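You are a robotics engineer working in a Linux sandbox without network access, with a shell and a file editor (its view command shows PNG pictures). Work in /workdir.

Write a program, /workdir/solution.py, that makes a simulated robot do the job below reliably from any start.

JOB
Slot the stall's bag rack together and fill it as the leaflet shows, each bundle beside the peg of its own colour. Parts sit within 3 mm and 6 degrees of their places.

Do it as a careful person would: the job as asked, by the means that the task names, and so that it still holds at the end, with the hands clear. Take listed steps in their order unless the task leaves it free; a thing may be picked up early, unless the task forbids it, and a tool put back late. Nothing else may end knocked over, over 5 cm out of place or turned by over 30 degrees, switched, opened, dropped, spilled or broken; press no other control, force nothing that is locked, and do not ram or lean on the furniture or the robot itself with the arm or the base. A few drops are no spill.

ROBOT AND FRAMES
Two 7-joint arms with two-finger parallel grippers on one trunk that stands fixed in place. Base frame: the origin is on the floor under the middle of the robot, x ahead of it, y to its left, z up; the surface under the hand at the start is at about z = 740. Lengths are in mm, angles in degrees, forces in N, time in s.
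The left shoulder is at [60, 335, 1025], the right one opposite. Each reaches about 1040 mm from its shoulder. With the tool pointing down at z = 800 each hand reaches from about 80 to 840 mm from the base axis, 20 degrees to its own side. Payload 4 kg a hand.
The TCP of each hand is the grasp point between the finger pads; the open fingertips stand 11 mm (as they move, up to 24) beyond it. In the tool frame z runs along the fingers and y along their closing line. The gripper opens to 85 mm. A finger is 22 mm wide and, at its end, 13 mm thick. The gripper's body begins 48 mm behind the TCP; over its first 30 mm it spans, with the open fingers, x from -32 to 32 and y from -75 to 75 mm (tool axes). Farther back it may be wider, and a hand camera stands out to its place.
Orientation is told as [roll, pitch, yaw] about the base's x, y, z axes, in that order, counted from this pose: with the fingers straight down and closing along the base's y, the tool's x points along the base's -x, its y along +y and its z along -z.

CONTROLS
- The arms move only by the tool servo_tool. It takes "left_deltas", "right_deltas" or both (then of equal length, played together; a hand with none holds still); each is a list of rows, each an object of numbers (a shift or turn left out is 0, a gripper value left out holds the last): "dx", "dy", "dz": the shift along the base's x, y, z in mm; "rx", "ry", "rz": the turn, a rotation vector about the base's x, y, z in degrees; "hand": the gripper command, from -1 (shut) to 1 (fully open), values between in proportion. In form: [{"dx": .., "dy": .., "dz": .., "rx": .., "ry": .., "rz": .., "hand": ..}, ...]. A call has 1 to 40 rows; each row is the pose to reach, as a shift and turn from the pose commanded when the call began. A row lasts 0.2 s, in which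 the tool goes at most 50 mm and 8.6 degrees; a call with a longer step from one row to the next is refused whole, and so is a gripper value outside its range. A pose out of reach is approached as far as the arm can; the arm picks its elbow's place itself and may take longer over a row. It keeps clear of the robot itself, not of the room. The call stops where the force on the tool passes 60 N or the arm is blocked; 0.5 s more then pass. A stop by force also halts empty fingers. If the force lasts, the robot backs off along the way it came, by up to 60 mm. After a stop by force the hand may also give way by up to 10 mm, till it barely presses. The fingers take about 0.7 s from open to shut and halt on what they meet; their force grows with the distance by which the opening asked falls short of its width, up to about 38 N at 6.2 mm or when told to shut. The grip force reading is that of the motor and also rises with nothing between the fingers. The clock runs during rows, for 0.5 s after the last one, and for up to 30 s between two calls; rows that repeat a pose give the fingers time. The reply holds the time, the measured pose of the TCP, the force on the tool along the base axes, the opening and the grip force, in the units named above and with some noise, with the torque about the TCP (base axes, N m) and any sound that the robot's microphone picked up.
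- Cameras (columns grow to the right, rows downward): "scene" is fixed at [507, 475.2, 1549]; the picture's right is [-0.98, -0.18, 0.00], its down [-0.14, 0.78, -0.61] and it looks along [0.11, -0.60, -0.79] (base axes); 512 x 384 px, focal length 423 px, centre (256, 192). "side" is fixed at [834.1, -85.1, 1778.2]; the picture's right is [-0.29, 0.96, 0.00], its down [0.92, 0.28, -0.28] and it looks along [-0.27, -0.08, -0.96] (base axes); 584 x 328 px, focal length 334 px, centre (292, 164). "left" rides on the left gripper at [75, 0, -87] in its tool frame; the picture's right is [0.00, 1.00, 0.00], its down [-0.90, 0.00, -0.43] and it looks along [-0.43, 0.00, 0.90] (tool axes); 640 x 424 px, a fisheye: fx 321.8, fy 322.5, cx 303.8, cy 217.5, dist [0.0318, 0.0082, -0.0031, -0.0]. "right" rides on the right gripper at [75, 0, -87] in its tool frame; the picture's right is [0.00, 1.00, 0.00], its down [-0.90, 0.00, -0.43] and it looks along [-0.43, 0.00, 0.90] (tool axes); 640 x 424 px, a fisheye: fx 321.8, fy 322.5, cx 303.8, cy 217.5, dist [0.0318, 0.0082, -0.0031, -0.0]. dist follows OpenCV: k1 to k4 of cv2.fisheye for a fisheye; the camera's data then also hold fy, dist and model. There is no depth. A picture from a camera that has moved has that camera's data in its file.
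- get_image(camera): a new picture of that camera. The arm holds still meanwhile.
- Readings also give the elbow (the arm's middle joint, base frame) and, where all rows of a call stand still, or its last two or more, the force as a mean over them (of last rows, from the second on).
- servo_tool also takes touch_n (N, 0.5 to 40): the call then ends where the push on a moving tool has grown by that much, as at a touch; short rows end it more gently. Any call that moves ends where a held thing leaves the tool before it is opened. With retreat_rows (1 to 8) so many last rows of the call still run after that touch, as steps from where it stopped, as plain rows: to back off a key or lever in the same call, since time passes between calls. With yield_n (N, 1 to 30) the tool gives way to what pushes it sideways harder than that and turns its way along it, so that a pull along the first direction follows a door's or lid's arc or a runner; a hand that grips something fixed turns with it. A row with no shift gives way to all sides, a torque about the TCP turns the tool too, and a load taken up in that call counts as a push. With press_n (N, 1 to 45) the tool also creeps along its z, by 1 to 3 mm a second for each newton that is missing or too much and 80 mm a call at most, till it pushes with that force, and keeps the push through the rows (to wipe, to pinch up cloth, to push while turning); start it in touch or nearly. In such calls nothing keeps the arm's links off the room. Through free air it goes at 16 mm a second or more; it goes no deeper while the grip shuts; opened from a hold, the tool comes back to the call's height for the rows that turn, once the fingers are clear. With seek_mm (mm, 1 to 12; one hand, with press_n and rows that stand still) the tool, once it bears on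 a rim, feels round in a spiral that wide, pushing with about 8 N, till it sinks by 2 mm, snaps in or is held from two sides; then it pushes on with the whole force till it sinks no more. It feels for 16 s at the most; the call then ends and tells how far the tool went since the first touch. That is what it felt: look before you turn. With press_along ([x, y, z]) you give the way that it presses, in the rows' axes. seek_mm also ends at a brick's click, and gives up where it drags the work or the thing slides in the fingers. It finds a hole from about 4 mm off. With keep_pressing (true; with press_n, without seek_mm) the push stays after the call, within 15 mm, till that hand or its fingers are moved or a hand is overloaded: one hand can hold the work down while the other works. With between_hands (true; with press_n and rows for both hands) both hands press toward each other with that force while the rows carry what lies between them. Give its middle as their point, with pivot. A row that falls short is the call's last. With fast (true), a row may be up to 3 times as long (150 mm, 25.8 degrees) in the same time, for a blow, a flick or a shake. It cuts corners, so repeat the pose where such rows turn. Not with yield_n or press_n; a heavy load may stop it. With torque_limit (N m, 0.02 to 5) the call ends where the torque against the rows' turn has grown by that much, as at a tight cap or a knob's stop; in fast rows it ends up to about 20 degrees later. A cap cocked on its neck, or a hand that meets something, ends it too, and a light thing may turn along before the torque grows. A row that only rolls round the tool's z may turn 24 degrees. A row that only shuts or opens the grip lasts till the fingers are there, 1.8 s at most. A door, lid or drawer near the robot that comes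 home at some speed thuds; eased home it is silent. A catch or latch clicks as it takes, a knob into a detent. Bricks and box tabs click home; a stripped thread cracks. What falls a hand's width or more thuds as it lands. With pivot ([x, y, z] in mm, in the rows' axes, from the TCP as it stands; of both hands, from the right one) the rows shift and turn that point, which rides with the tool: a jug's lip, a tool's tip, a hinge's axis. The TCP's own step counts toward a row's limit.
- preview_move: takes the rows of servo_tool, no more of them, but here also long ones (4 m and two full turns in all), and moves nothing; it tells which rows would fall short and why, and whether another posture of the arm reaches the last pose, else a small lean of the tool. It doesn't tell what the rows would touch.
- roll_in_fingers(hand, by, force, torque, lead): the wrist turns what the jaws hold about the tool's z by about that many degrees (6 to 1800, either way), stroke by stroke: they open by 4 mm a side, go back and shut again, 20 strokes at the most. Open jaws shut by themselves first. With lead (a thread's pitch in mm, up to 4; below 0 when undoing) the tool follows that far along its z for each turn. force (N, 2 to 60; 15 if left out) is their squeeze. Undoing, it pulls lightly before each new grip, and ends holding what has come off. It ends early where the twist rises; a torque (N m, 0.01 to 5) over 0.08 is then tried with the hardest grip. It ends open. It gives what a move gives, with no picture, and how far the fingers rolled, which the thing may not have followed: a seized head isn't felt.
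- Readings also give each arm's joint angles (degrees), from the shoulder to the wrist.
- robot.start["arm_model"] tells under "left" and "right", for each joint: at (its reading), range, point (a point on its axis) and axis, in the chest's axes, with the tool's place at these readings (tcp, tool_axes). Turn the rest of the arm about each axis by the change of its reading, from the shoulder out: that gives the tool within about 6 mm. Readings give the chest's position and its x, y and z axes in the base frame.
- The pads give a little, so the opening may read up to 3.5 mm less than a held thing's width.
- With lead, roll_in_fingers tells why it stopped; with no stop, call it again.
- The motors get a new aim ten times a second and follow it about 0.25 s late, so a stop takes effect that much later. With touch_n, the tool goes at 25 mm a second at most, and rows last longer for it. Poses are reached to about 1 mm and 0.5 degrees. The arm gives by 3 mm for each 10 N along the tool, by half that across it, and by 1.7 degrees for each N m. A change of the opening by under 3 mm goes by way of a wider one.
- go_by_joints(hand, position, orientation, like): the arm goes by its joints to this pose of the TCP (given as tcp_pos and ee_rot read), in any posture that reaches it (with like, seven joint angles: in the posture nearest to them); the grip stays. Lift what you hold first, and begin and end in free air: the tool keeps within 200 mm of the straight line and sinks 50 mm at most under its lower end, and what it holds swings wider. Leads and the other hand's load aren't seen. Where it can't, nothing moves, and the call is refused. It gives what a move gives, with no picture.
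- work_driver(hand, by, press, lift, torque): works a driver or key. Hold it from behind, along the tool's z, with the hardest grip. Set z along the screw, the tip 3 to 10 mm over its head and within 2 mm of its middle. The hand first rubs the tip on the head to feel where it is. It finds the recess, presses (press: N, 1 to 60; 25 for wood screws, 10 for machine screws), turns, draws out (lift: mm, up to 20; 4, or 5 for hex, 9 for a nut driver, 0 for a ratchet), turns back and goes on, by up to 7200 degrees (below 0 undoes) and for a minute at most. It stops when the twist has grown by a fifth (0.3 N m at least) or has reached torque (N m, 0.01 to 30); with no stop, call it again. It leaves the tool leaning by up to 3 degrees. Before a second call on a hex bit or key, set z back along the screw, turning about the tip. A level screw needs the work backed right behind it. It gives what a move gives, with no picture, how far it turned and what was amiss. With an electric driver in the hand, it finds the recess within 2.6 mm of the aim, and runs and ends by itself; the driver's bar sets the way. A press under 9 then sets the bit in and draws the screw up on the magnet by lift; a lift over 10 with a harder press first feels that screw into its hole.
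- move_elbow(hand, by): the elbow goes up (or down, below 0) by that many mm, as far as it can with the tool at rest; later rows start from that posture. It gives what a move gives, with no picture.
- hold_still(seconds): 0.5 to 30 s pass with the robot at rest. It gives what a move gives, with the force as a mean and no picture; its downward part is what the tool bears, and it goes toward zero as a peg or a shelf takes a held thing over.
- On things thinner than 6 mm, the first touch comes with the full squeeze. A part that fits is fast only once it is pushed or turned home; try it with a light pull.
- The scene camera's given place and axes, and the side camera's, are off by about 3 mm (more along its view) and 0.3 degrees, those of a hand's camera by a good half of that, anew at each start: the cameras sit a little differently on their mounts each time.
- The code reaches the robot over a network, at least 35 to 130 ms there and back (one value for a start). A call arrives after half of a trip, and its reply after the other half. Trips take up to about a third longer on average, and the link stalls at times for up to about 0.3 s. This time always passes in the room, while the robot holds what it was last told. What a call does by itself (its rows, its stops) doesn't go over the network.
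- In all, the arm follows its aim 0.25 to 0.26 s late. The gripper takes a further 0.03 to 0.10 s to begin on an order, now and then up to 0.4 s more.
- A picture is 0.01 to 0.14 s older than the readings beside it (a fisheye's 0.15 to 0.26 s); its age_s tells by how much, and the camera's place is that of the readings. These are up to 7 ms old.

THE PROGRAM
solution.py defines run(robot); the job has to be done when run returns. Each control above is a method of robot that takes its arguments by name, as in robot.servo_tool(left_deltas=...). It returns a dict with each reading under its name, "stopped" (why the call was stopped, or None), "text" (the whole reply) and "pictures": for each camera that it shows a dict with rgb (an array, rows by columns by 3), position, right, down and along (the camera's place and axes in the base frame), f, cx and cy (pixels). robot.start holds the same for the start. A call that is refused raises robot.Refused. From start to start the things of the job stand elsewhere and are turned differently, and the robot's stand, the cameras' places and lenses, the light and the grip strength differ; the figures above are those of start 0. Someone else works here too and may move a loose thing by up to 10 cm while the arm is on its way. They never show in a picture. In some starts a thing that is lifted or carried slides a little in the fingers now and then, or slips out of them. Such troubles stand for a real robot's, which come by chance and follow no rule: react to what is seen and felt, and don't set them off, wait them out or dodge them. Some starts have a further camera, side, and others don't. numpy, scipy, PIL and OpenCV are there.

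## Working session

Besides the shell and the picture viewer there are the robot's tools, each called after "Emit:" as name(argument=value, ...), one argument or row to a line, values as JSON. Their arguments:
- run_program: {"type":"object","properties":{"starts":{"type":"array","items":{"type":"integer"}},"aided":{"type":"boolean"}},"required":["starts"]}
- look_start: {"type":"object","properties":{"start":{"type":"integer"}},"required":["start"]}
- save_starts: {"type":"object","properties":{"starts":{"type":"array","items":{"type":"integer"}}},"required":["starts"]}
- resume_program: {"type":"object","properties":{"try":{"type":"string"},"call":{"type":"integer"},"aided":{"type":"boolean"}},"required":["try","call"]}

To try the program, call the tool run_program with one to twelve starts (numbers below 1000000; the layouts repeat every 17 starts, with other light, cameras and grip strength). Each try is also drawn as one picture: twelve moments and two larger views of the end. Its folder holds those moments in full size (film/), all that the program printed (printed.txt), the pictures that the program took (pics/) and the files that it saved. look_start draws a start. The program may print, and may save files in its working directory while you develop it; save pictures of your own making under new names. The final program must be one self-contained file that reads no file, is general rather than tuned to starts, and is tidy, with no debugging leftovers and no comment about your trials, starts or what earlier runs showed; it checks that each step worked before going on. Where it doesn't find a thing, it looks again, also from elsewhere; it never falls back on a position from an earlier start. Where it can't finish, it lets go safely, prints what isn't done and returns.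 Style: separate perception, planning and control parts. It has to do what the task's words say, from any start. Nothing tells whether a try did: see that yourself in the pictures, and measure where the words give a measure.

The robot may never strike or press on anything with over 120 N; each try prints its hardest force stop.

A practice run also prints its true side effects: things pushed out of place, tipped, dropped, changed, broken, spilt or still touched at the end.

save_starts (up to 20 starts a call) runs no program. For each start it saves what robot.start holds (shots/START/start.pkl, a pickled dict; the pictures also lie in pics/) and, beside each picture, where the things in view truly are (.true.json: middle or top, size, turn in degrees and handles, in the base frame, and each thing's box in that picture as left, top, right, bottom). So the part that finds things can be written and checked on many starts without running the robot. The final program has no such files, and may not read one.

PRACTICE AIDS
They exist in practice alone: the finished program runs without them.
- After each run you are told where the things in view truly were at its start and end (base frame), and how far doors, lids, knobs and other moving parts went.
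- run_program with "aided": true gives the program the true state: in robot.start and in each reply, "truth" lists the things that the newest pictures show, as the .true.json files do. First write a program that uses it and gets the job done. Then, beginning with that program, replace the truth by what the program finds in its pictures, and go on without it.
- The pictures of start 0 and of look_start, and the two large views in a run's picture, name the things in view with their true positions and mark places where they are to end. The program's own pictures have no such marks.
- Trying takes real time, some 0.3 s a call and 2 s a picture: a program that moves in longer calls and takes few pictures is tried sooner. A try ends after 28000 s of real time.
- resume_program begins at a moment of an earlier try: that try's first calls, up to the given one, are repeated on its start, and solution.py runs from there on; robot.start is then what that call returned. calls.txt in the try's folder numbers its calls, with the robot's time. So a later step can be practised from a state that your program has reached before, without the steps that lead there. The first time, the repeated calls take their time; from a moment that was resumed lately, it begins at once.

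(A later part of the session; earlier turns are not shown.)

```bash
cd /workdir; cat src/70_job.py
```

```text
# ======================================================================================================
# The job
# ======================================================================================================

class Job:
    HOVERS = (50.0, 16.0)             # how far above its first possible contact a held part is looked at
    LEFT_STOPS = ((-80, 250, 90), (100, 250, 90), (60, 230, 180), (0, 300, 270))
    RIGHT_STOPS = ((0, -60, 90), (-130, -350, 90), (0, -350, 90), (130, -350, 90), (120, -300, 180), (100, -230, 270),
                   (-80, -230, 270))
    LAST_STOPS = ((-30, -130, 270), (30, -60, 180), (-30, 40, 90))
    MOST_STEPS, MOST_TROUBLES = 80, 7

    def __init__(self, robot):
        self.robot = robot
        self.hands = self.left, self.right = Hand(robot, 'left'), Hand(robot, 'right')
        self.left.other, self.right.other = self.right, self.left
        self.scene = Scene()
        self.observer = Observer(self.scene)
        self.planner = Planner(self.scene, [self.left.arm, self.right.arm])
        self.surveys = 0

    def hand_of(self, arm):
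        return self.left if arm is self.left.arm else self.right

    # ---- getting about

    def way(self, hand, goal, opening=None):
        """The legs of a clear way to a pose, direct or round by the hand's own side; None if there is none."""
        arm, other = hand.arm, hand.other
        room = hand.body(opening), self.scene.obstacles(), other.boxes() + other.load().at(other.pose)
        goal = arm.pulled_in(goal)
        if legs := route(arm, hand.pose, goal, *room, hand.spin):
            return legs
        back = route(arm, arm.parked(), goal, *room, None)
        out = back and route(arm, hand.pose, arm.parked(), *room, hand.spin)
        return out and out + back

    def park(self, hand):
        """Send a hand aside; it goes by its joints if it finds no plain way, or if it is empty and its shoulder wound up."""
        legs = self.way(hand, hand.arm.parked())
        if not (legs and hand.follow(legs)) or (hand.wound_up and not hand.part):
            hand.rise(max(TABLE + 290 - hand.pose[2, 3], 0))
            hand.swing_to(hand.arm.parked())

    def travel(self, hand, goal, opening=None):
        """Take a hand to a pose by a clear way, sending the other hand aside if need be."""
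        if hand.wound_up and not hand.part:
            self.park(hand)
        other, legs = hand.other, self.way(hand, goal, opening)
        crossing = hand.arm.sign * (goal[1, 3] - other.pose[1, 3]) < 0
        if legs is None or crossing and not other.part:
            self.park(other)
            legs = self.way(hand, goal, opening)
        if legs is None and not self.way(hand, hand.arm.parked()):
            self.park(hand)
            legs = self.way(hand, goal, opening)
        if legs is None:
            raise Setback(f'no clear way for the {hand.side} hand')
        arrived = hand.follow(legs, opening)
        self.check_grip(hand)
        if not arrived:
            raise Setback(f'the {hand.side} hand fell short')

    def check_grip(self, hand):
        if hand.part and not hand.holds(hand.span):
            part, hand.part = hand.part, None
            self.scene.lose(part, hand.pose @ hand.grip)
            print('LOST', part, 'width', hand.width, 'at', place_of(hand.pose).round())  # DBG
            raise Lost(f'the {part} slipped out')

    # ---- looking

    def fixed_shots(self, pictures):
        arms = self.left.boxes() + self.right.boxes()
        return [Shot(picture, arms) for name, picture in pictures.items() if name not in ('left', 'right')]

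    def tour(self, hand, centre, stops):
        """Pictures from above, at stops given as x and y from a centre, and yaw; a blocked stop is left out."""
        shots = []
        for x, y, yaw in stops:
            goal = level(centre[0] + x, centre[1] + y, TABLE + 250 + 130 * bool(hand.part), yaw) @ DOWN
            while hand.arm.margin(goal) < 10 and goal[0, 3] > 400:
                goal = shift(-10) @ goal
            with contextlib.suppress(Setback):
                self.travel(hand, goal, None if hand.part else 85.0)
                shots.append(hand.look())
        return shots

    def first_look(self):
        """Locate the hands' cameras on their mounts; returns the pictures of the start."""
        pictures = self.robot.start['pictures']
        for hand in self.hands:
            mount = camera_mount(pictures[hand.side], hand.pose)
            hand.mount = hand.mount if mount is None else mount
        shots = [hand.shot_of(pictures[hand.side]) for hand in self.hands] + self.fixed_shots(pictures)
        self.observer.find_rack(shots)
        return shots

    def survey(self, others):
        """Look over the whole table, each time from slightly other places, and find anew all that is not seated."""
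        scene, observer = self.scene, self.observer
        for hand in self.hands:
            if hand.pose[2, 3] < TABLE + 220:
                hand.rise(TABLE + 240 - hand.pose[2, 3])
        centre = place_of(scene.middle()) + apply(turn(Z, 137 * self.surveys), 30 * X) * bool(self.surveys)
        shots = self.tour(self.left, centre, self.LEFT_STOPS) + self.tour(self.right, centre, self.RIGHT_STOPS)
        self.surveys += 1
        if not observer.find_rack(shots):
            raise Lost('the base is not to be seen')
        observer.recheck(shots)
        observer.find_missing(shots)
        print('missing', [str(part) for part in scene.parts if not part.place], list(scene.frames))  # DBG
        for part in scene.parts:
            if not part.place and not part.held:
                self.search(part, shots)
        scene.table = table_map([*shots, *others], scene.boxes())

    def inspect(self):
        """Look over the finished rack; tells whether all that can work loose still sits as it should."""
        shots = self.observer.tie(self.tour(self.right, place_of(self.scene.middle()), self.LAST_STOPS))
        for part in self.scene.parts:
            if part.shape not in (SIDE, WALL):
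                self.observer.check_place(part, part.seat, shots, 0.6)
        return not self.scene.due()

    def search(self, part, shots):
        """Look from all round for a part that the survey has not found standing."""
        observer = self.observer
        shots = observer.tie(shots)
        guess = observer.locate_fallen(part, shots)
        for pose in (guess and guess.pose, part.last):
            if pose is not None and not part.place:
                closer = observer.tie(self.circle(place_of(pose)))
                observer.find_fallen(part, shots, closer)
        print('FOUND', part, part.place and (place_of(self.scene.pose(part.place)).round(), self.scene.pose(part.place)[2, :3].round(2), part.place.frame, part.place.awry, round(part.place.depth)))  # DBG

    def circle(self, spot):
        """Pictures of a place on the table from all round."""
        shots = []
        hands = [hand for hand in self.hands if not hand.part]
        for eyes in np.split(eyes_round(np.r_[spot[:2], TABLE + 50], 330, (30,)), 6):
            for hand, pose in self.planner.lookouts([(hand, hand.arm, hand.pose) for hand in hands], eyes, spot)[:4]:
                try:
                    self.travel(hand, pose, 85.0)
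                except Setback:
                    continue
                shots.append(hand.look())
                break
        return shots

    def watch(self, hand):
        """Bring the other hand to where it sees the part that this one holds; tells whether there is such a place."""
        watcher = hand.other
        if watcher.wound_up:
            self.park(watcher)
        posts = self.planner.watchposts(watcher.arm, watcher.pose, hand.part, hand.pose @ hand.grip, hand.pose, hand.boxes())
        for post in posts[:6]:
            if distance(post, watcher.pose) < 0.01 and watcher.width > 80:
                return True
            if legs := self.way(watcher, post, 85.0):
                return watcher.follow(legs, 85.0)
        return False

    def look_at(self, hand, target, watched):
        """Pictures of a place from the working hand and the watching one, tied to the place's fixture."""
        shots = [hand.look()] + ([hand.other.look()] if watched else [])
        if target.frame == 'table':
            return shots
        tied = self.observer.register(target.frame, shots, hand.load().at(hand.pose).grown(1.0))
        if not tied:
            raise Lost(f'the {target.frame} is not where it was')
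        return tied

    # ---- one move

    def reach_for(self, hand, move, way_out):
        """Bring the open fingers round a part, looking at it on the way; returns the part's pose as gripped."""
        scene, part = self.scene, move.part
        planned = scene.pose(part.place)
        tool = scene.frames[part.place.frame] @ move.pick.local @ move.grasp
        height = max(45.0, TABLE + BUNDLE.size[2] + 40 - tool[2, 3]) if move.target else APPROACH
        self.travel(hand, shift(*height * way_out) @ tool, move.pick.opening)
        for above in (35.0, 0.0) if height > 75 else (0.0,):
            if not self.observer.confirm(part, [hand.look()]):
                scene.lose(part)
                raise Lost(f'the {part} is not where it was')
            goal = scene.pose(part.place) @ inv(planned) @ tool
            if distance(goal, tool) > 6 or length(untwist(inv(tool) @ goal)[3:]) > 12:
                raise Setback(f'the {part} has moved')
            hand.glide(shift(*(place_of(hand.pose - goal) @ way_out - 3) * way_out) @ goal)
            stop = shift(*above * way_out) @ goal
            if move.target:
                clear = hand.feel(stop, 5.0) or distance(hand.pose, stop) < 3
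            else:
                clear = self.sound(hand, stop, finger_reach(move.width) - finger_reach(move.pick.opening))
            if not clear:
                hand.feel(shift(*40 * way_out) @ hand.pose, 15.0)
                raise Lost(f'the fingers met something on their way to the {part}')
        return goal @ inv(move.grasp)

    def sound(self, hand, goal, growth):
        """Go to a pose where the fingertips, which grow longer as they shut, will just clear what the part lies on."""
        if hand.feel(goal @ shift(z=-6), 4.0):
            hand.advance(growth + 9, 3.0, 2.0)
        print('   sounded', untwist(inv(goal) @ hand.pose).round(1), round(growth, 1))  # DBG
        hand.advance(-growth - 0.5)
        return distance(hand.pose, goal) < 4

    def pick(self, hand, move):
        """Grip a part and lift it clear."""
        part = move.part
        way_out = Z if move.target else -(self.scene.pose(part.place) @ move.grasp)[:3, 2]
        gripped, depth = self.reach_for(hand, move, way_out), part.place.depth
        hand.shut()
        print('   width', hand.width)  # DBG
        if hand.holds(move.width, 3.0 if move.target else 30.0 if part.shape is PEG else 10.0):
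            hand.take(part, move.grasp, move.width, gripped)
            free = hand.rise(depth + 10, 20.0) or (not move.target and hand.advance(-30.0, 20.0))
            if free and not move.target:
                hand.rise(90.0)
            self.check_grip(hand)
            if free:
                return
            hand.part = None
            self.scene.lose(part, gripped)
        hand.open(move.pick.opening)
        hand.feel(shift(*50 * way_out) @ hand.pose, 15.0)
        raise Lost(f'the {part} could not be lifted')

    def examine(self, hand):
        """See how a part is held that was not gripped in the usual way, or that may have shifted since."""
        watched = self.watch(hand)
        if not watched:
            x, y, z = place_of(self.scene.middle()) + 330 * Z - place_of(hand.pose)
            self.travel(hand, shift(min(x, 0), y + 60 * hand.arm.sign, z) @ hand.pose)
            watched = self.watch(hand)
        shots = [hand.look()] + ([hand.other.look()] if watched else [])
        hand.grip = self.observer.examine(hand.part, hand.pose, hand.grip, shots)

    def take_over(self, hand, move):
        """Take a part from the other hand in mid-air."""
        giver, part = hand.other, move.part
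        turned = inv(giver.grip) @ inv(move.offer) @ move.pick.local
        ready = move.pick.local @ move.grasp @ shift(z=-MEETING_APPROACH)
        self.travel(giver, move.offer)
        self.travel(hand, ready, move.pick.opening)
        self.travel(giver, move.offer)
        if distance(hand.pose, ready) > 15:
            raise Setback('the hands found no way to meet')
        grip = self.observer.in_hand(part, giver.pose, giver.grip, [giver.look(), hand.look()])
        giver.grip = giver.grip if grip is None else grip
        gripped = giver.pose @ giver.grip @ turned
        goal = gripped @ move.grasp
        if hand.glide(goal @ shift(z=-50)) and hand.feel(goal, 4.0):
            hand.shut()
        print('   taken', hand.width, untwist(inv(goal) @ hand.pose).round(1), hand.reading('wrist_force'))  # DBG
        if not hand.holds(move.width, 3.0):
            hand.open(move.pick.opening)
            hand.glide(goal @ shift(z=-MEETING_APPROACH))
            self.check_grip(giver)
            raise Setback(f'the {part} could not be handed over')
        giver.open(giver.width + 14)
        giver.part = None
        hand.take(part, move.grasp, move.width, gripped)
        giver.advance(-APPROACH)
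        giver.glide(giver.pose @ shift(z=APPROACH - MEETING_APPROACH))
        self.check_grip(hand)

    def sight(self, hand, target, option, watched):
        """Measure the held part and its place; returns the tool's pose with the part in it, and whether it was seen."""
        shots = self.look_at(hand, target, watched)
        grip = self.observer.in_hand(hand.part, hand.pose, hand.grip, shots)
        hand.grip = hand.grip if grip is None else grip
        return self.scene.frames[target.frame] @ option.local @ inv(hand.grip), grip is not None

    def align(self, hand, target, option, height, watched):
        """Bring the held part to a height over its place, by sight; returns the tool's pose with the part in it."""
        goal = self.scene.frames[target.frame] @ option.local @ inv(hand.grip)
        for _ in range(3):
            hand.feel(shift(z=height) @ goal, 8.0)
            self.check_grip(hand)
            before, (goal, _) = goal, self.sight(hand, target, option, watched)
            change = untwist(inv(before) @ goal)
            print('   change', change.round(1))  # DBG
            if length(change[:3]) < 4 and length(change[3:]) < 1.5:
                break
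        return goal

    def lower(self, hand, goal, target, option):
        """Lower the held part to a tool pose, feeling for the way in where it bears early; tells whether it got there."""
        def short():
            return hand.pose[2, 3] - goal[2, 3]

        hand.feel(shift(z=max(target.depth, option.drop) + 6) @ goal, 6.0)
        if option.drop:
            return hand.feel(shift(z=option.drop) @ goal, 5.0, 3.0)
        hand.feel(shift(z=-12) @ goal, 5.0, 3.0)
        for _ in range(2):
            self.check_grip(hand)
            before = short()
            print('   short', round(short(), 1), (place_of(hand.pose) - place_of(goal)).round(1))  # DBG
            if before < 2.5 or not target.depth or (hand.part.shape is PEG and not target.snug):
                break
            hand.seek(3.0)
            print('   sought', round(short(), 1), (place_of(hand.pose) - place_of(goal)).round(1))  # DBG
            if short() > before - 2:
                break
        return short() < 6.5

    def put(self, hand, target, option):
        """Set the held part into a place, let go of it and check where it rests."""
        scene, part = self.scene, hand.part
        high, low = max(target.depth, option.drop) + np.array(self.HOVERS)
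        self.travel(hand, shift(z=high) @ scene.frames[target.frame] @ option.local @ inv(hand.grip))
        watched = self.watch(hand)
        for attempt in range(4):
            if attempt != 1:
                self.align(hand, target, option, high, watched)
            goal = self.align(hand, target, option, low, watched)
            if self.lower(hand, goal, target, option):
                goal, seen = self.sight(hand, target, option, watched)
                error = untwist(inv(shift(z=option.drop) @ goal @ hand.grip) @ hand.pose @ hand.grip)
                print('   home', seen, error.round(1))  # DBG
                if not target.depth or (length(error[:2]) < 5 and abs(error[2]) < 6.5 and length(error[3:]) < 5):
                    break
            hand.rise(low - (hand.pose[2, 3] - goal[2, 3]), 25.0)
            self.check_grip(hand)
        else:
            raise Setback(f'the {part} does not go in')
        if part.shape in (SIDE, WALL, POST, SIGN) or target.snug:
            hand.feel(shift(z=-15) @ hand.pose, 9.0, 2.5)
        hand.open(option.opening)
        place = Place(target.frame, option.local, target.depth)
        hand.part, part.held, part.place = None, False, place
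        hand.rise(45.0)
        if not self.observer.check_place(part, place, self.look_at(hand, target, watched)):
            scene.lose(part)
            raise Lost(f'the {part} is not where it was put')
        if part.place is not place and target.frame != 'table':
            raise Setback(f'the {part} does not sit right')

    def lay_down(self, hand):
        """Lay a held part that can go nowhere else on the bare table, however it hangs."""
        part, goal = hand.part, self.planner.last_resort(hand.arm, hand.load(), hand.width)
        self.travel(hand, shift(z=25) @ goal)
        hand.feel(shift(z=-15) @ goal, 4.0)
        hand.open(min(hand.width + 20, 85))
        hand.part = None
        self.scene.lose(part, hand.pose @ hand.grip)
        hand.rise(80.0)
        raise Lost(f'the {part} had to be laid down')

    def shove(self, hand, move):
        """Slide a fallen part along with the shut fingers."""
        scene, part = self.scene, move.part
        planned = scene.pose(part.place)
        self.travel(hand, planned @ move.grasp @ shift(z=-APPROACH), 0.0)
        self.observer.confirm(part, [hand.look()])
        start = shift(*place_of(scene.pose(part.place) - planned)) @ planned @ move.grasp
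        hand.glide(start @ shift(z=3 - APPROACH))
        scene.lose(part)
        if self.sound(hand, start, 1.0) or move.drag:
            if move.drag:
                hand.glide(shift(z=-6) @ hand.pose)
                print('   pressing', hand.reading('wrist_force'))  # DBG
            hand.feel(shift(*move.slide) @ hand.pose, 8.0)
            part.last = shift(*place_of(hand.pose - start)[:2]) @ part.last
            print('   shoved', place_of(hand.pose - start).round(), move.slide.round(), move.drag, hand.reading('wrist_force'))  # DBG
            hand.feel(shift(*-8 * unit(move.slide) * (not move.drag) + 8 * Z * move.drag) @ hand.pose, 8.0)
        hand.advance(-APPROACH)
        raise Lost(f'the {part} had to be slid along')

    def make(self, move):
        hand = self.hand_of(move.arm)
        print('MOVE', move.part, hand.side, 'pick' * bool(move.pick), 'offer' * (move.offer is not None), move.target and (move.target.frame, place_of(move.target.local).round().tolist(), move.put.drop), 'pad', apply(move.grasp, 14 * Z).round(), move.grasp[:3, 2].round(1), round(move.cost), 't', self.left.readings['t'])  # DBG
        try:
            if move.slide is not None:
                self.shove(hand, move)
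            elif move.offer is not None:
                self.take_over(hand, move)
            elif move.pick:
                self.pick(hand, move)
            if move.target:
                self.put(hand, move.target, move.put)
            elif move.part.shape is PEG:
                self.lay_down(hand)
        except Setback:
            self.planner.failed(move)
            raise

    # ---- the steps

    def step(self, troubles):
        """Make one move: on with a part that is held, or else the next that the leaflet asks for."""
        for hand in self.hands:
            if hand.part:
                move = None
                if len(troubles) < 4:
                    self.examine(hand)
                    self.check_grip(hand)
                    regrip = bool(troubles) and not isinstance(troubles[-1], Lost)
                    move = self.planner.onward(hand.part, hand.arm, inv(hand.grip), max(hand.span, hand.width), regrip)
                return self.make(move) if move else self.lay_down(hand)
        move = self.planner.next_move()
        if move is None:
            raise Lost(f'no way was found to bring the {self.scene.due()[0]} into the rack')
        return self.make(move)

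    def debug_hook(self):  # DBG
        pass  # DBG

    def work(self):
        """Go through the leaflet's steps, one move at a time; troubles are the setbacks since the last good move."""
        troubles = []
        for _ in range(self.MOST_STEPS):
            try:
                if not self.surveys or troubles and isinstance(troubles[-1], Lost):
                    self.survey([] if self.surveys else self.first_look())
                    self.debug_hook()  # DBG
                if not self.scene.due() and self.inspect():
                    return
                self.step(troubles)
                troubles = []
            except (Setback, self.robot.Refused) as setback:
                troubles.append(setback)
                print('Setback:', setback)
                if len(troubles) > self.MOST_TROUBLES:
                    return

    def finish(self):
        """Let go of anything still held, take the hands clear, and tell how the job stands."""
        for hand in self.hands:
            with contextlib.suppress(Setback, self.robot.Refused):
                if hand.part:
                    self.lay_down(hand)
            with contextlib.suppress(Setback, self.robot.Refused):
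                self.park(hand)
        left = [str(part) for part in self.scene.parts if not part.seat]
        print(f'Not done; not in the rack: {", ".join(left)}.' if left else 'Done: the rack is built and filled.')


def run(robot):
    job = Job(robot)
    try:
        job.work()
    finally:
        job.finish()
```

```bash
cd /workdir; cat src/60_control.py src/40_scene.py src/45_observe.py src/37_fallen.py
```

```text
# ======================================================================================================
# Control
# ======================================================================================================

class Setback(Exception):
    """A step did not work out; the job plans anew."""


class Lost(Setback):
    """Something is not where it was thought to be; the job looks over the table before it plans anew."""


class Hand:
    """One hand: its readings, its camera, what it holds and its basic moves."""

    def __init__(self, robot, side):
        self.robot, self.side, self.readings = robot, side, robot.start
        self.arm = Arm(side, robot.start['arm_model'][side], np.array(robot.start['chest position']))
        self.mount = CAMERA_MOUNT
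        self.other = None
        self.part = None
        self.grip = np.eye(4)         # the held part's pose in the tool frame
        self.span = 0.0               # the held part's width between the pads
        self.pose = self.measured()   # the tool's pose, as a blend of what was commanded and what was read
        self.gain = 1.0               # the share of the last reading in that blend

    def reading(self, name):
        return np.array(self.readings[f'{self.side}_{name}'], float)

    def measured(self):
        roll, pitch, yaw = self.reading('ee_rot')
        return shift(*self.reading('tcp_pos')) @ turn(Z, yaw) @ turn(Y, pitch) @ turn(X, roll) @ DOWN

    @property
    def width(self):
        return float(self.reading('width'))

    @property
    def spin(self):
        return -self.arm.sign * self.reading('joint angles')[6]

    def holds(self, span, spare=np.inf):
        """Whether the opening fits something of this width between the pads."""
        return -min(3.5, 0.6 * span) < self.width - span < spare

    def take(self, part, grasp, span, pose):
        """Note that the pads have closed on a part, which they square up, from a pose in which it was last seen."""
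        grip = inv(grasp)
        self.part, self.span = part, span
        self.grip = grip @ twist(sliding_freedoms(grip) * untwist(grasp @ inv(self.pose) @ pose))
        part.place, part.seat, part.held = None, None, True

    def load(self):
        """The held part in the tool frame."""
        return self.part.shape.boxes.at(self.grip) if self.part else Boxes()

    def body(self, width=None):
        return gripper_boxes(width or self.width) + self.load()

    def boxes(self):
        """The room that the hand and its arm take up."""
        elbow, wrist = self.reading('elbow'), apply(self.pose, -self.arm.hand * Z)
        return (gripper_boxes(self.width).at(self.pose) + Boxes.bar(wrist, elbow, 45)
                + Boxes.bar(elbow, self.arm.shoulder, 50))

    def shot_of(self, picture):
        return Shot(picture, self.boxes().grown(1.0) + self.other.boxes(), self.pose @ self.mount)

    def look(self):
        return self.shot_of(self.robot.get_image(camera=self.side)['pictures'][self.side])

    def servo(self, poses, opening=None, **options):
        """Play poses as the rows of one call; tells whether the hand got to the last of them."""
        start, rows = self.pose, []
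        for pose in poses:
            six = np.r_[place_of(pose) - place_of(start), untwist(pose @ inv(start))[3:]]
            rows.append(dict(zip(('dx', 'dy', 'dz', 'rx', 'ry', 'rz'), np.round(six, 3).tolist())))
            if opening is not None:
                rows[-1]['hand'] = float(np.clip(opening / 42.5 - 1, -1, 1))
        self.readings = self.other.readings = self.robot.servo_tool(**{f'{self.side}_deltas': rows}, **options)
        missed = untwist(inv(poses[-1]) @ self.measured())
        if self.readings['stopped'] or length(missed[:3]) > 5: print('   servo', self.side, missed.round(1), self.reading('wrist_force'), (self.readings['stopped'] or '')[:90])  # DBG
        free = not self.readings['stopped'] and 'press_n' not in options
        arrived = free and length(missed[:3]) < 7 and length(missed[3:]) < 3
        doubt = self.gain + 0.05 + 1.7 * min(distance(start, poses[-1]) / 80, 1)
        self.gain = doubt / (doubt + 1) if arrived else 1.0
        self.pose = poses[-1] @ twist(self.gain * missed)
        return arrived

    @property
    def wound_up(self):
        """Whether the shoulder is turned the other way round, where its first joint soon runs out of range."""
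        first, second = self.reading('joint angles')[:2]
        return abs(first) > 95 or second < -30

    def swing_to(self, goal):
        """Go to a pose by the joints, and take the usual posture there."""
        self.readings = self.other.readings = self.robot.go_by_joints(
            hand=self.side, position=place_of(goal).tolist(), like=[-15, 15, 0, 95, 0, 70, 0],
            orientation=Rotation.from_matrix((goal @ DOWN)[:3, :3]).as_euler('xyz', degrees=True).tolist())
        self.pose, self.gain = self.measured(), 1.0
        print('   unwound', self.side, self.reading('joint angles'), self.readings['stopped'])  # DBG

    def follow(self, legs, opening=None, mm=40.0, degrees=7.0, **options):
        """Follow finely sampled paths one after the other, coming to rest between them."""
        rows, last = [], self.pose
        for leg in legs:
            if distance(last, leg[-1]) > 0.05 or turned_between(np.array([last, *leg])).sum() > 0.05:
                rows += [*resample(np.array([last, *leg]), mm, degrees), leg[-1]]
                last = leg[-1]
        rows = np.array([*rows, last])
        turned = turned_between(np.array([self.pose, *rows])).cumsum()
        calls = np.maximum(np.arange(len(rows)) // 40, 0) if turned[-1] < 150 else (turned // 140).astype(int)
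        parts = [piece for call in np.unique(calls)
                 for piece in np.array_split(rows[calls == call], (np.sum(calls == call) + 39) // 40)]
        return all(self.servo(piece, opening, **options) for piece in parts)

    def glide(self, goal, **options):
        """Go straight to a pose nearby."""
        return self.follow([self.arm.pulled_in(line(self.pose, goal))], **options)

    def feel(self, goal, force, mm=5.0):
        """Go straight to a pose, gently, unless something pushes back with this force."""
        return self.glide(goal, mm=mm, degrees=2.0, touch_n=force)

    def rise(self, by, force=15.0):
        return self.feel(shift(z=by) @ self.pose, force)

    def advance(self, by, force=15.0, mm=5.0):
        """Go along the fingers, or back if by is negative."""
        return self.feel(self.pose @ shift(z=by), force, mm)

    def seek(self, radius):
        """Feel round on a rim for the way in, and push down."""
        self.servo([self.pose] * 3, press_n=11.0, press_along=[0, 0, -1], seek_mm=radius)

    def open(self, width):
        self.servo([self.pose] * 2, width)

    def shut(self):
        self.open(0.0)


# ======================================================================================================
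# What is known about the table
# ======================================================================================================

@dataclass(eq=False)
class Place:
    """A place for a part, in one of the scene's frames."""
    frame: str
    local: np.ndarray
    depth: float = 0.0                # how far the part sinks in between other things
    snug: bool = False                # a peg's hole, which takes a firm grip from straight above
    awry: bool = False                # the part has fallen there, and does not stand as such parts do


@dataclass(eq=False)
class Part:
    shape: Shape
    colour: str
    place: Place = None               # None while it is held or lost
    seat: Place = None                # the seat in the rack that it fills
    held: bool = False
    last: np.ndarray = None           # its pose when it was lost

    def __str__(self):
        return f'{self.colour} {self.shape.name}' if self.shape in (PEG, BUNDLE) else self.shape.name


def seats_for(part):
    """The seats in the rack that a part may fill."""
    def seat(x, y, foot, depth):
        middle = -PEG.TIP if part.shape is PEG else part.shape.size[2] / 2
        return Place('rack', level(x, y, foot + middle, 90 * (part.shape is SIDE)), depth, part.shape is PEG)

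    if part.shape is SIDE:
        return [seat(x, 0, -SOCKET_DEPTH, SOCKET_DEPTH) for x in (GROOVE_X, -GROOVE_X)]
    if part.shape is WALL:
        return [seat(0, y, 0, SIDE.size[2] - SOCKET_DEPTH) for y in WALL_Y]
    if part.shape is POST:
        return [seat(x, POST_Y, -SOCKET_DEPTH, SOCKET_DEPTH) for x in (-POST_X, POST_X)]
    if part.shape is SIGN:
        depth = POST_SLOT + SIGN_NOTCH
        return [seat(0, POST_Y, POST.size[2] - SOCKET_DEPTH - depth, depth)]
    y = BAY_Y[COLOURS.index(part.colour)]
    return [seat(PEG_X, y, -SOCKET_DEPTH, SOCKET_DEPTH) if part.shape is PEG else seat(0, y, 0, WALL.size[2])]


class Scene:
    FIXTURES = {'rack': BASE, 'bar': BAR, 'stand': STAND, 'leaflet': LEAFLET}

    def __init__(self):
        self.frames = {'table': np.eye(4)}
        self.parts = ([Part(SIDE, 'teal') for _ in range(2)] + [Part(WALL, 'wood') for _ in WALL_Y]
                      + [Part(PEG, colour) for colour in COLOURS] + [Part(POST, 'wood') for _ in range(2)]
                      + [Part(SIGN, 'orange')] + [Part(BUNDLE, colour) for colour in COLOURS])
        self.table = np.zeros((0, 3)), np.zeros(0)

    def all(self, shape):
        return [part for part in self.parts if part.shape is shape]

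    def missing(self, shape):
        return [part for part in self.all(shape) if not part.place and not part.held]

    def due(self):
        """The parts that the leaflet's present step still asks for."""
        waiting = [part for part in self.parts if not part.seat]
        return [part for part in waiting if part.shape is waiting[0].shape]

    def middle(self):
        """The middle of the base, or of the workspace as long as the base has not been found."""
        if 'rack' not in self.frames:
            return shift(*np.reshape(WORKSPACE, (2, 2)).mean(1), TABLE)
        return BASE.boxes.at(self.frames['rack']).poses[0]

    def on_rack(self, part):
        x, y, _ = apply(inv(self.frames['rack']), place_of(self.pose(part.place))) if part.place else (np.inf,) * 3
        return BASE_OUTLINE[0] < x < BASE_OUTLINE[1] and BASE_OUTLINE[2] < y < BASE_OUTLINE[3]

    def plates(self):
        return [part for part in self.parts if part.shape in (SIDE, WALL, SIGN)]

    def pose(self, place):
        return self.frames[place.frame] @ place.local

    def place_at(self, part, pose):
        """A part's pose as a place: in the frame of the fixture in which it stands, if there is one."""
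        shape = part.shape
        lifted = np.array([shift(z=z) @ pose for z in np.arange(0, 3.1, 0.5)])
        pose = lifted[np.argmax(shape.boxes.gaps(lifted, self.floors()) > -0.3)]
        body, lean = shape.boxes.at(pose), angle(pose[:3, 2], Z)
        bottom = body.heights()[0].min()
        beside = [box.heights()[1][0] for box in self.boxes([part, 'leaflet']).each()
                  if body.gaps(np.eye(4)[None], box)[0] < 5]
        depth = float(np.clip(max(beside, default=0) - bottom, 0, 70))
        upright = shape is PEG or lean < (4 if shape in (POST, BUNDLE) else 12)
        foot = apply(pose, [(0, 0, shape.boxes.heights()[0].min())])
        for name in {PEG: ('rack', 'bar'), POST: ('rack', 'bar'), BUNDLE: ('rack',)}.get(shape, ('stand',)):
            if upright and name in self.frames:
                gap = self.FIXTURES[name].boxes.at(self.frames[name]).distances(foot).min()
                if gap < 3 and (depth > 6 or shape in (PEG, BUNDLE)):
                    return Place(name, inv(self.frames[name]) @ pose, depth)
        standing = shape is PEG or (shape is BUNDLE and upright and bottom < TABLE + 4)
        return Place('table', pose, depth, awry=not standing)

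    def lose(self, part, pose=None):
        part.last = self.pose(part.place) if pose is None else pose
        part.place, part.seat, part.held = None, None, False

    def stored(self, name):
        return [part for part in self.parts if part.place and part.place.frame == name]

    def forget(self, name):
        for part in self.stored(name):
            part.place = None
        del self.frames[name]

    def fast(self, name):
        """The parts that stand in a fixture without play."""
        return [part for part in self.stored(name) if part.shape in (SIDE, WALL, POST) and (part.seat or name == 'bar')]

    def model(self, name):
        """A fixture together with the parts that stand fast in it, as one shape."""
        return assembly([(self.FIXTURES[name], np.eye(4))] + [(part.shape, part.place.local) for part in self.fast(name)])

    def things(self, without=()):
        """The shapes and poses of everything on the table but some parts, or fixtures given by name."""
        return ([(shape, self.frames[name]) for name, shape in self.FIXTURES.items()
                 if name in self.frames and name not in without]
                + [(part.shape, self.pose(part.place)) for part in self.parts if part.place and part not in without])

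    def boxes(self, without=()):
        return sum((shape.boxes.at(pose) for shape, pose in self.things(without)), Boxes())

    def room_at(self, spots):
        """How far spots lie from the table's edge and from anything unknown."""
        points, room = self.table
        cells = np.clip(np.round((spots - points[0])[..., :2] / 5), 0, (points[-1] - points[0])[:2] / 5).astype(int)
        return room.reshape(-1, int(np.ptp(points[:, 0]) / 5) + 1)[cells[..., 1], cells[..., 0]]

    def floors(self):
        return Boxes.spanning((0, 1500, -1500, 1500, TABLE - 100, TABLE)) + self.boxes([*self.parts, 'leaflet'])

    def obstacles(self, without=()):
        """What a hand has to keep clear of; it may come very near to the surfaces that parts rest on."""
        return self.floors().at(shift(z=-1.5)) + self.boxes([*without, 'rack', 'bar', 'stand'])

    def lookalikes(self, peg):
        """The things that show a peg's colour too."""
        others = [part for part in self.parts if part is peg or part.colour != peg.colour]
        return self.boxes([*others, 'rack', 'bar', 'stand']).grown(2.5)

    def vacant(self, places):
        taken = self.boxes(self.FIXTURES)
        return [place for place in places if place.frame in self.frames and taken.distances(place_of(self.pose(place))[None]).min(initial=99) > 5]

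    def open_seats(self, part):
        taken = [other.seat.local for other in self.parts if other.seat and other is not part]
        return [seat for seat in seats_for(part) if all(distance(seat.local, local) > 1 for local in taken)]


class Observer:
    """Keeps the scene in step with what the pictures show."""

    def __init__(self, scene):
        self.scene = scene

    def refit(self, name, shots, spans=(6.0,), support=0.3):
        """Fit a fixture near its known pose; tells whether it is there."""
< truncated lines 313-438 >
...@ inv(foot) for lean in (-10, -5, 5, 10) if len(shots) > 1]
        matches = [self.match_part(part, pose @ guess, shots, slack, span) for guess in guesses]
        match = best_of([match for match in matches if match], 0.55 if part.place.awry and len(shots) > 1 else 0.4)
        print('   confirm', part, match and (round(match.support, 2), match.count, untwist(inv(pose) @ match.pose).round(1)))  # DBG
        if match:
            part.place = scene.place_at(part, match.pose)
        return match is not None or not (part.place.awry and len(shots) > 1 or self.in_sight(part, pose, shots))

    def in_sight(self, part, pose, shots):
        blockers = self.scene.boxes([part])
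        return any(len(edges_in_sight(part.shape, pose, shot, blockers))
                   > 0.35 * len(part.shape.edges(apply(inv(pose), shot.eye))) for shot in shots)

    def check_place(self, part, place, shots, support=0.4):
        """Measure a part at a place; it counts as seated only if it sits as it should. Tells whether it is there."""
        scene = self.scene
        meant = scene.pose(place)
        match = self.match_part(part, meant, shots, np.array([3, 1.9, 1.9, 1.9, 1.9, 1.9]))
        if match is None or match.support < support:
            return False
        error = untwist(inv(meant) @ match.pose)
        print('   verify', part, round(match.support, 2), match.count, error.round(1))  # DBG
        if length(error[:3]) > (4.5 if part.shape in (BUNDLE, PEG) else 3.5) or length(error[3:]) > 5:
            part.place, part.seat = scene.place_at(part, match.pose), None
            print('OFF', part, error.round(1))  # DBG
        else:
            part.place = place
            part.seat = place if any(distance(scene.pose(seat), meant) < 1 for seat in seats_for(part)) else None
        return True

    def register(self, name, shots, held):
        """Tie shots to a fixture: the first one gives its pose, and the others' cameras are moved to agree.

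        Returns the shots that can be used, or nothing if the first one shows that the fixture is not in its place.
        """
        scene = self.scene
        model, frame, blockers = scene.model(name), scene.frames[name], scene.boxes([name, *scene.fast(name)]) + held
        matches = []
        for shot in shots:
            guess = sweep(model, frame, [shot], (4, 4, 0, 0, 0, 0.6), (0.8, 0.8, 1, 1, 1, 0.3), blockers)
            matches.append(fit(model, guess, [shot], np.array([3, 3, 1, 0.25, 0.25, 0.5]), blockers, (3, 2, 1.5)))
        print('   register', [(round(m.support, 2), m.count, untwist(inv(frame) @ m.pose)[[0, 1, 2, 5]].round(1)) for m in matches])  # DBG
        if matches[0].count < 25:
            return shots
        if not matches[0].holds(0.35):
            return []
        seen = matches[0].pose
        scene.frames[name] = level(*place_of(seen), yaw_of(seen))
        return [shot.moved(seen @ inv(match.pose)) for shot, match in zip(shots, matches) if match.holds(0.35, 25)]

    def examine(self, part, tool, grip, shots):
        """The pose in the tool frame of a part that may have swung between the pads, whichever way round it is held."""
        shape, blockers = part.shape, self.scene.boxes([part])
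        if shape is not PEG:
            pads, closing = shift(z=PAD_DEPTH), grip[:3, abs(grip[1, :3]).argmax()]
            squared = turn(swing(closing, np.sign(closing[1]) * Y))
            guesses = np.array([pads @ turn(Y, degrees) @ lean @ inv(pads) @ grip
                                for degrees in sorted(range(-44, 45, 2), key=abs) for lean in (np.eye(4), squared)])
            scores = edge_scores(shape, tool @ guesses, shots, blockers) - 0.04 * np.linspace(0, 1, len(guesses))
            matches = ways_round(shape, tool @ guesses[scores.argmax()], shots, blockers)
            print('   examine', part, scores.argmax(), *[(round(m.support, 2), m.count, untwist(inv(tool @ grip @ f) @ m.pose).round(1)) for m, f in zip(matches, shape.flips)])  # DBG
            match = max(matches, key=lambda match: match.support + 0.03 * (match is matches[0]))
            grip = inv(tool) @ match.pose if match.holds(0.45, 30) else grip
        if shape is BUNDLE and grip[2, 2] > 0:
            grip = grip @ turn(X, 180)
        return grip

    def in_hand(self, part, tool, grip, shots):
        """The held part's pose in the tool frame, or None if it can't be made out.

        Between the pads it can only slide and pivot; it is taken to have done so only if that fits clearly better.
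        """
        shape, pose, blockers = part.shape, tool @ grip, self.scene.boxes([part])
        free, pads = sliding_freedoms(grip), apply(inv(grip), PAD_DEPTH * Z)
        firm = fit(shape, pose, shots, np.where(free, (0.8, 0.8, 0.8, 0.3, 0.3, 0.3), 0.25), blockers, (3, 2, 1.5))
        sinking = free[:3] * -pose[2, :3]
        guesses = [sweep(shape, pose @ shift(*sunk * sinking), shots, free * 8, np.ones(6), blockers, pads)
                   for sunk in ((0,) if shape is PEG else (0, 14, 28))]
        slid = max((fit(shape, guess, shots, np.where(free, 3.0, 0.25), blockers, (3, 2, 1.5)) for guess in guesses),
                   key=lambda match: match.support * (match.count > 0.6 * firm.count))
        gain = slid.support - firm.support
        match = best_of([slid if gain > 0.1 and gain * firm.count > 8 else firm], 0.4)
        print('   in hand', part, firm.count, *[(round(m.support, 2), untwist(inv(pose) @ m.pose)[free].round(1)) for m in (firm, slid)], 'SLID' if match is slid else '')  # DBG
        return match and inv(tool) @ match.pose


class FreshEdges:
    """The edges in a picture that the known things neither explain nor hide."""

    def __init__(self, shot, known):
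        self.shot = copy.copy(shot)
        self.shot.tensor = 1.5 * cv2.GaussianBlur(shot.tensor, (0, 0), 0.9)
        rows, columns = shot.rgb.shape[:2]
        pixels = np.stack(np.meshgrid(np.arange(1, columns, 3), np.arange(1, rows, 3)), -1)
        depth = np.minimum([known.boxes.entries(shot.eye, shot.eye + shot.rays(row)) for row in pixels], 2000)
        self.depth = cv2.resize(np.float32(depth) + 3, (columns, rows), interpolation=cv2.INTER_NEAREST)
        explained = np.uint8(shot.masked)
        lines = edges_in_sight(known, np.eye(4), shot, Boxes())
        strokes = shot.project(lines[:, None, :3] + np.array([[-7], [7]]) * lines[:, None, 3:])[0]
        cv2.polylines(explained, np.round(strokes).astype(np.int32), False, 1, 2)
        self.depth[explained > 0] = 0

    def open(self, points):
        pixels, inside = self.shot.project(points)
        return inside & (length(points - self.shot.eye) < sample(self.depth, pixels))

    def evidence(self, points, directions):
        """How far the picture speaks for (above 0) or against (below 0) edges through points."""
        pixels, normals, _ = self.shot.edge_normals(points, directions)
        return (self.shot.edge_strength(pixels, normals) - 0.35) * self.open(points)

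    def segments(self, plan, colour):
        """The straight edges that border on a paint, as pairs of points on a plan."""
        pixels, inside = self.shot.project(plan.points)
        tones = sample(self.shot.tones, pixels) * inside[..., None]
        layers = (150 + 70 * tones[..., 2], 128 + 130 * (tones[..., 0] - tones[..., 1]))
        found = [cv2.createLineSegmentDetector().detect(np.uint8(np.clip(layer, 0, 255)))[0] for layer in layers]
        ends = np.concatenate([np.zeros((0, 1, 4))] + [ends for ends in found if ends is not None]).reshape(-1, 2, 2)
        ends = plan.points[0, 0] + np.pad(ends * plan.cell, ((0, 0), (0, 0), (0, 1)))
        ends = ends[length(ends[:, 1] - ends[:, 0]) > 35]
        points = np.linspace(ends[:, 0], ends[:, 1], 9, axis=1)
        across = 2.5 * np.cross(Z, unit(ends[:, 1] - ends[:, 0]))[:, None]
        paint = np.maximum(self.shot.paint(colour), paint_in(self.shot.tones, colour, faint=True))
        painted = np.max([sample(paint, self.shot.project(points + side)[0]).mean(1) for side in (-across, across)], 0)
        pixels, inside = self.shot.project(points)
        return ends[(painted > 0.3) & ((inside & (sample(self.depth, pixels) > 1)).mean(1) > 0.6)]


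def lines_in_space(views, colour, longest, count=18):
    """The clearest straight edges that the pictures agree on, as pairs of end points."""
    plan = Plan(WORKSPACE, TABLE + 50, 1.2)
    found = [view.segments(plan, colour) for view in views]
    seen_by = np.repeat(np.arange(len(views)), [len(segments) for segments in found])
    eyes = np.array([view.shot.eye for view in views])[seen_by]
    rays = np.concatenate(found) - eyes[:, None]
    normals = unit(np.cross(rays[:, 0], rays[:, 1]))
    facing = rays @ normals.T
    reach = (np.sum(eyes * normals, 1) - eyes @ normals.T)[:, None] / np.where(facing == 0, 1e-9, facing)
    on_table = (abs(eyes[:, 2, None, None] + reach * rays[..., 2:] - TABLE - 100) < 103).all(1)
    i, j = np.nonzero(on_table & on_table.T & (seen_by[:, None] < seen_by) & (abs(normals @ normals.T) < 0.98))
    ends = np.hstack([eyes[a, None] + reach[a, :, b, None] * rays[a] for a, b in ((i, j), (j, i))])
    along = np.sum(ends * unit(np.cross(normals[i], normals[j]))[:, None], -1)
    shared = np.ptp(along[:, :2], axis=1) + np.ptp(along[:, 2:], axis=1) - np.ptp(along, axis=1)
    good = (shared > 25) & (np.ptp(along, axis=1) < longest + 10)
    i, j, lines = i[good], j[good], np.take_along_axis(ends, along.argsort(1)[:, [0, 3], None], 1)[good]
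    spans = lines[:, 1] - lines[:, 0]
    points = np.linspace(lines[:, 0], lines[:, 1], 10, axis=1)[:, 1:-1]
    scores = sum(view.evidence(points, unit(spans)[:, None]).sum(1) for view in views) * np.sqrt(length(spans))
    best = []
    while len(best) < count and scores.max(initial=0) > 0:
        best.append(lines[scores.argmax()])
        planes = unit(np.cross(best[-1][0] - eyes, best[-1][1] - eyes))
        used = (abs(np.sum(rays * planes[:, None], -1)) < 2.0).all(1)
        scores[used[i] | used[j]] = 0
    return np.reshape(best, (-1, 2, 3))


def box_evidence(views, halves, lines, poses):
    """The evidence for a box's edges at each of many poses."""
    points, directions = apply(poses, lines[:, :3]), lines[:, 3:] @ poses[:, :3, :3].transpose(0, 2, 1)
    faces = np.sign(lines[:, :3]) * (abs(lines[:, :3]) > halves - 0.01)
    total = np.zeros(len(poses))
    for view in views:
        if view.shot.project(points[0])[1].any():
            eyes = np.einsum('ni,nij->nj', view.shot.eye - place_of(poses), poses[:, :3, :3])
            total += (view.evidence(points, directions) * (eyes[:, None] * faces > halves).any(-1)).sum(1)
    return np.where(place_of(poses)[:, 2] - abs(poses[:, 2, :3]) @ halves > TABLE - 4, total, -np.inf)


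def boxes_on_line(views, halves, a, b, others):
    """The likeliest poses of a box (longest along x) that has a long edge on a line, each with its evidence.

    Its roll about the line is told by its other long edges, and by any other lines that then lie in its broad faces.
    """
    span = min(length(b - a) / 2, halves[0])
    frame = shift(*(a + b) / 2) @ turn(swing(X, b - a))
    rolls = np.array([turn(X, degrees) for degrees in np.arange(0, 360, 70 / halves[1:].max())])
    corners = [(y * halves[1], z * halves[2]) for y in (-1, 1) for z in (-1, 1)]
    rails = np.vstack([segment((-span, y, z), (span, y, z), span / 3) for y, z in corners])
    whole = prism(notched(2 * halves[0], 2 * halves[2]), 2 * halves[1], 10.0)
    slides = np.array([shift(x) for x in np.arange(span - halves[0] - 6, halves[0] - span + 6, 2.0)])
    found = []
    for corner in corners[:2]:
        poses = frame @ rolls @ shift(0, *corner)
        ends = abs(apply(inv(poses), others.reshape(-1, 3))).reshape(len(poses), -1, 2, 3)
        in_face = (abs(ends[..., 1] - halves[1]) < 2.5) & (ends < halves * (2, 1, 1) + 4).all(-1)
        scores = box_evidence(views, halves, rails, poses) + 15 * in_face.all(2).sum(1)
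        peaks = np.flatnonzero((scores == ndimage.maximum_filter1d(scores, 9, mode='wrap')) & np.isfinite(scores))
        for pose in poses[peaks[np.argsort(-scores[peaks])[:3]]]:
            scores_along = box_evidence(views, halves, whole, pose @ slides)
            found.append((scores_along.max(), pose @ slides[scores_along.argmax()]))
    return found


def ways_round(shape, pose, shots, blockers):
    """Fits of a part that about fills the box at a pose, one for each way round."""
    spans = np.where(np.r_[shape.size, 0, 0, 0] > 40, 6.0, 0.0)
    return [fit(shape, sweep(shape, pose @ flip, shots, spans, np.full(6, 1.5), blockers), shots, np.full(6, 3.0), blockers)
            for flip in shape.flips]


def slot_evidence(shape, pose, shots, blockers):
    """How far the pictures speak for those of a part's edges that tell which way round it is."""
    total = 0.0
    for shot in shots:
        lines = edges_in_sight(shape, pose, shot, blockers)
        lines = lines[(abs(lines[:, :3]) > shape.size / 2 - 0.01).sum(1) < 2]
        if len(lines):
            pixels, normals, _ = shot.edge_normals(apply(pose, lines[:, :3]), lines[:, 3:] @ pose[:3, :3].T)
            total += np.sum(shot.nearest_edges(pixels, normals, 1.5)[1] - 0.3)
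    return total


def find_in_any_pose(shape, colour, shots, known):
    """A plate, post or bundle however it lies, from the edges that the known things leave unexplained."""
    def merit(match):
        lines = [edges_in_sight(shape, match.pose, view.shot, Boxes()) for view in views]
        return match.support ** 2 * sum(view.evidence(apply(match.pose, seen[:, :3]), seen[:, 3:] @ match.pose[:3, :3].T).sum()
                                        for view, seen in zip(views, lines) if len(seen))

    def fits_in(pose):
        return known.boxes.grown(-1.5).distances(apply(pose, core) + Z).min() > 0

    views = [FreshEdges(shot, known) for shot in shots]
    lengthwise = turn(Y, 90) if shape is POST else np.eye(4)
    halves = abs(lengthwise[:3, :3]) @ shape.size / 2
    lines = lines_in_space(views, colour, shape.size.max())
    found = [entry for a, b in lines for entry in boxes_on_line(views, halves, a, b, lines)]
    core = np.array([(x, 0, 0) for x in (-halves[0] / 3, 0, halves[0] / 3)])
    poses = []
    for evidence, pose in sorted(found, key=lambda entry: -entry[0]):
        if len(poses) < 4 and evidence > 0 and all(distance(pose, other) > 6 for other in poses) and fits_in(pose):
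            poses.append(pose)
    matches = [match for pose in poses for match in ways_round(shape, pose @ lengthwise, shots, known.boxes)
               if fits_in(match.pose @ inv(lengthwise))]
    print('   fallen', *sorted([(round(merit(m)), round(m.support, 2), place_of(m.pose).round().astype(int).tolist(), round(angle(m.pose[:3, 2], Z))) for m in matches])[::-1][:4])  # DBG
    match = max(matches, key=lambda match: merit(match) * (1 + 0.05 * match.pose[2, 2]), default=None)
    return match if match and merit(match) > 15 else None
```

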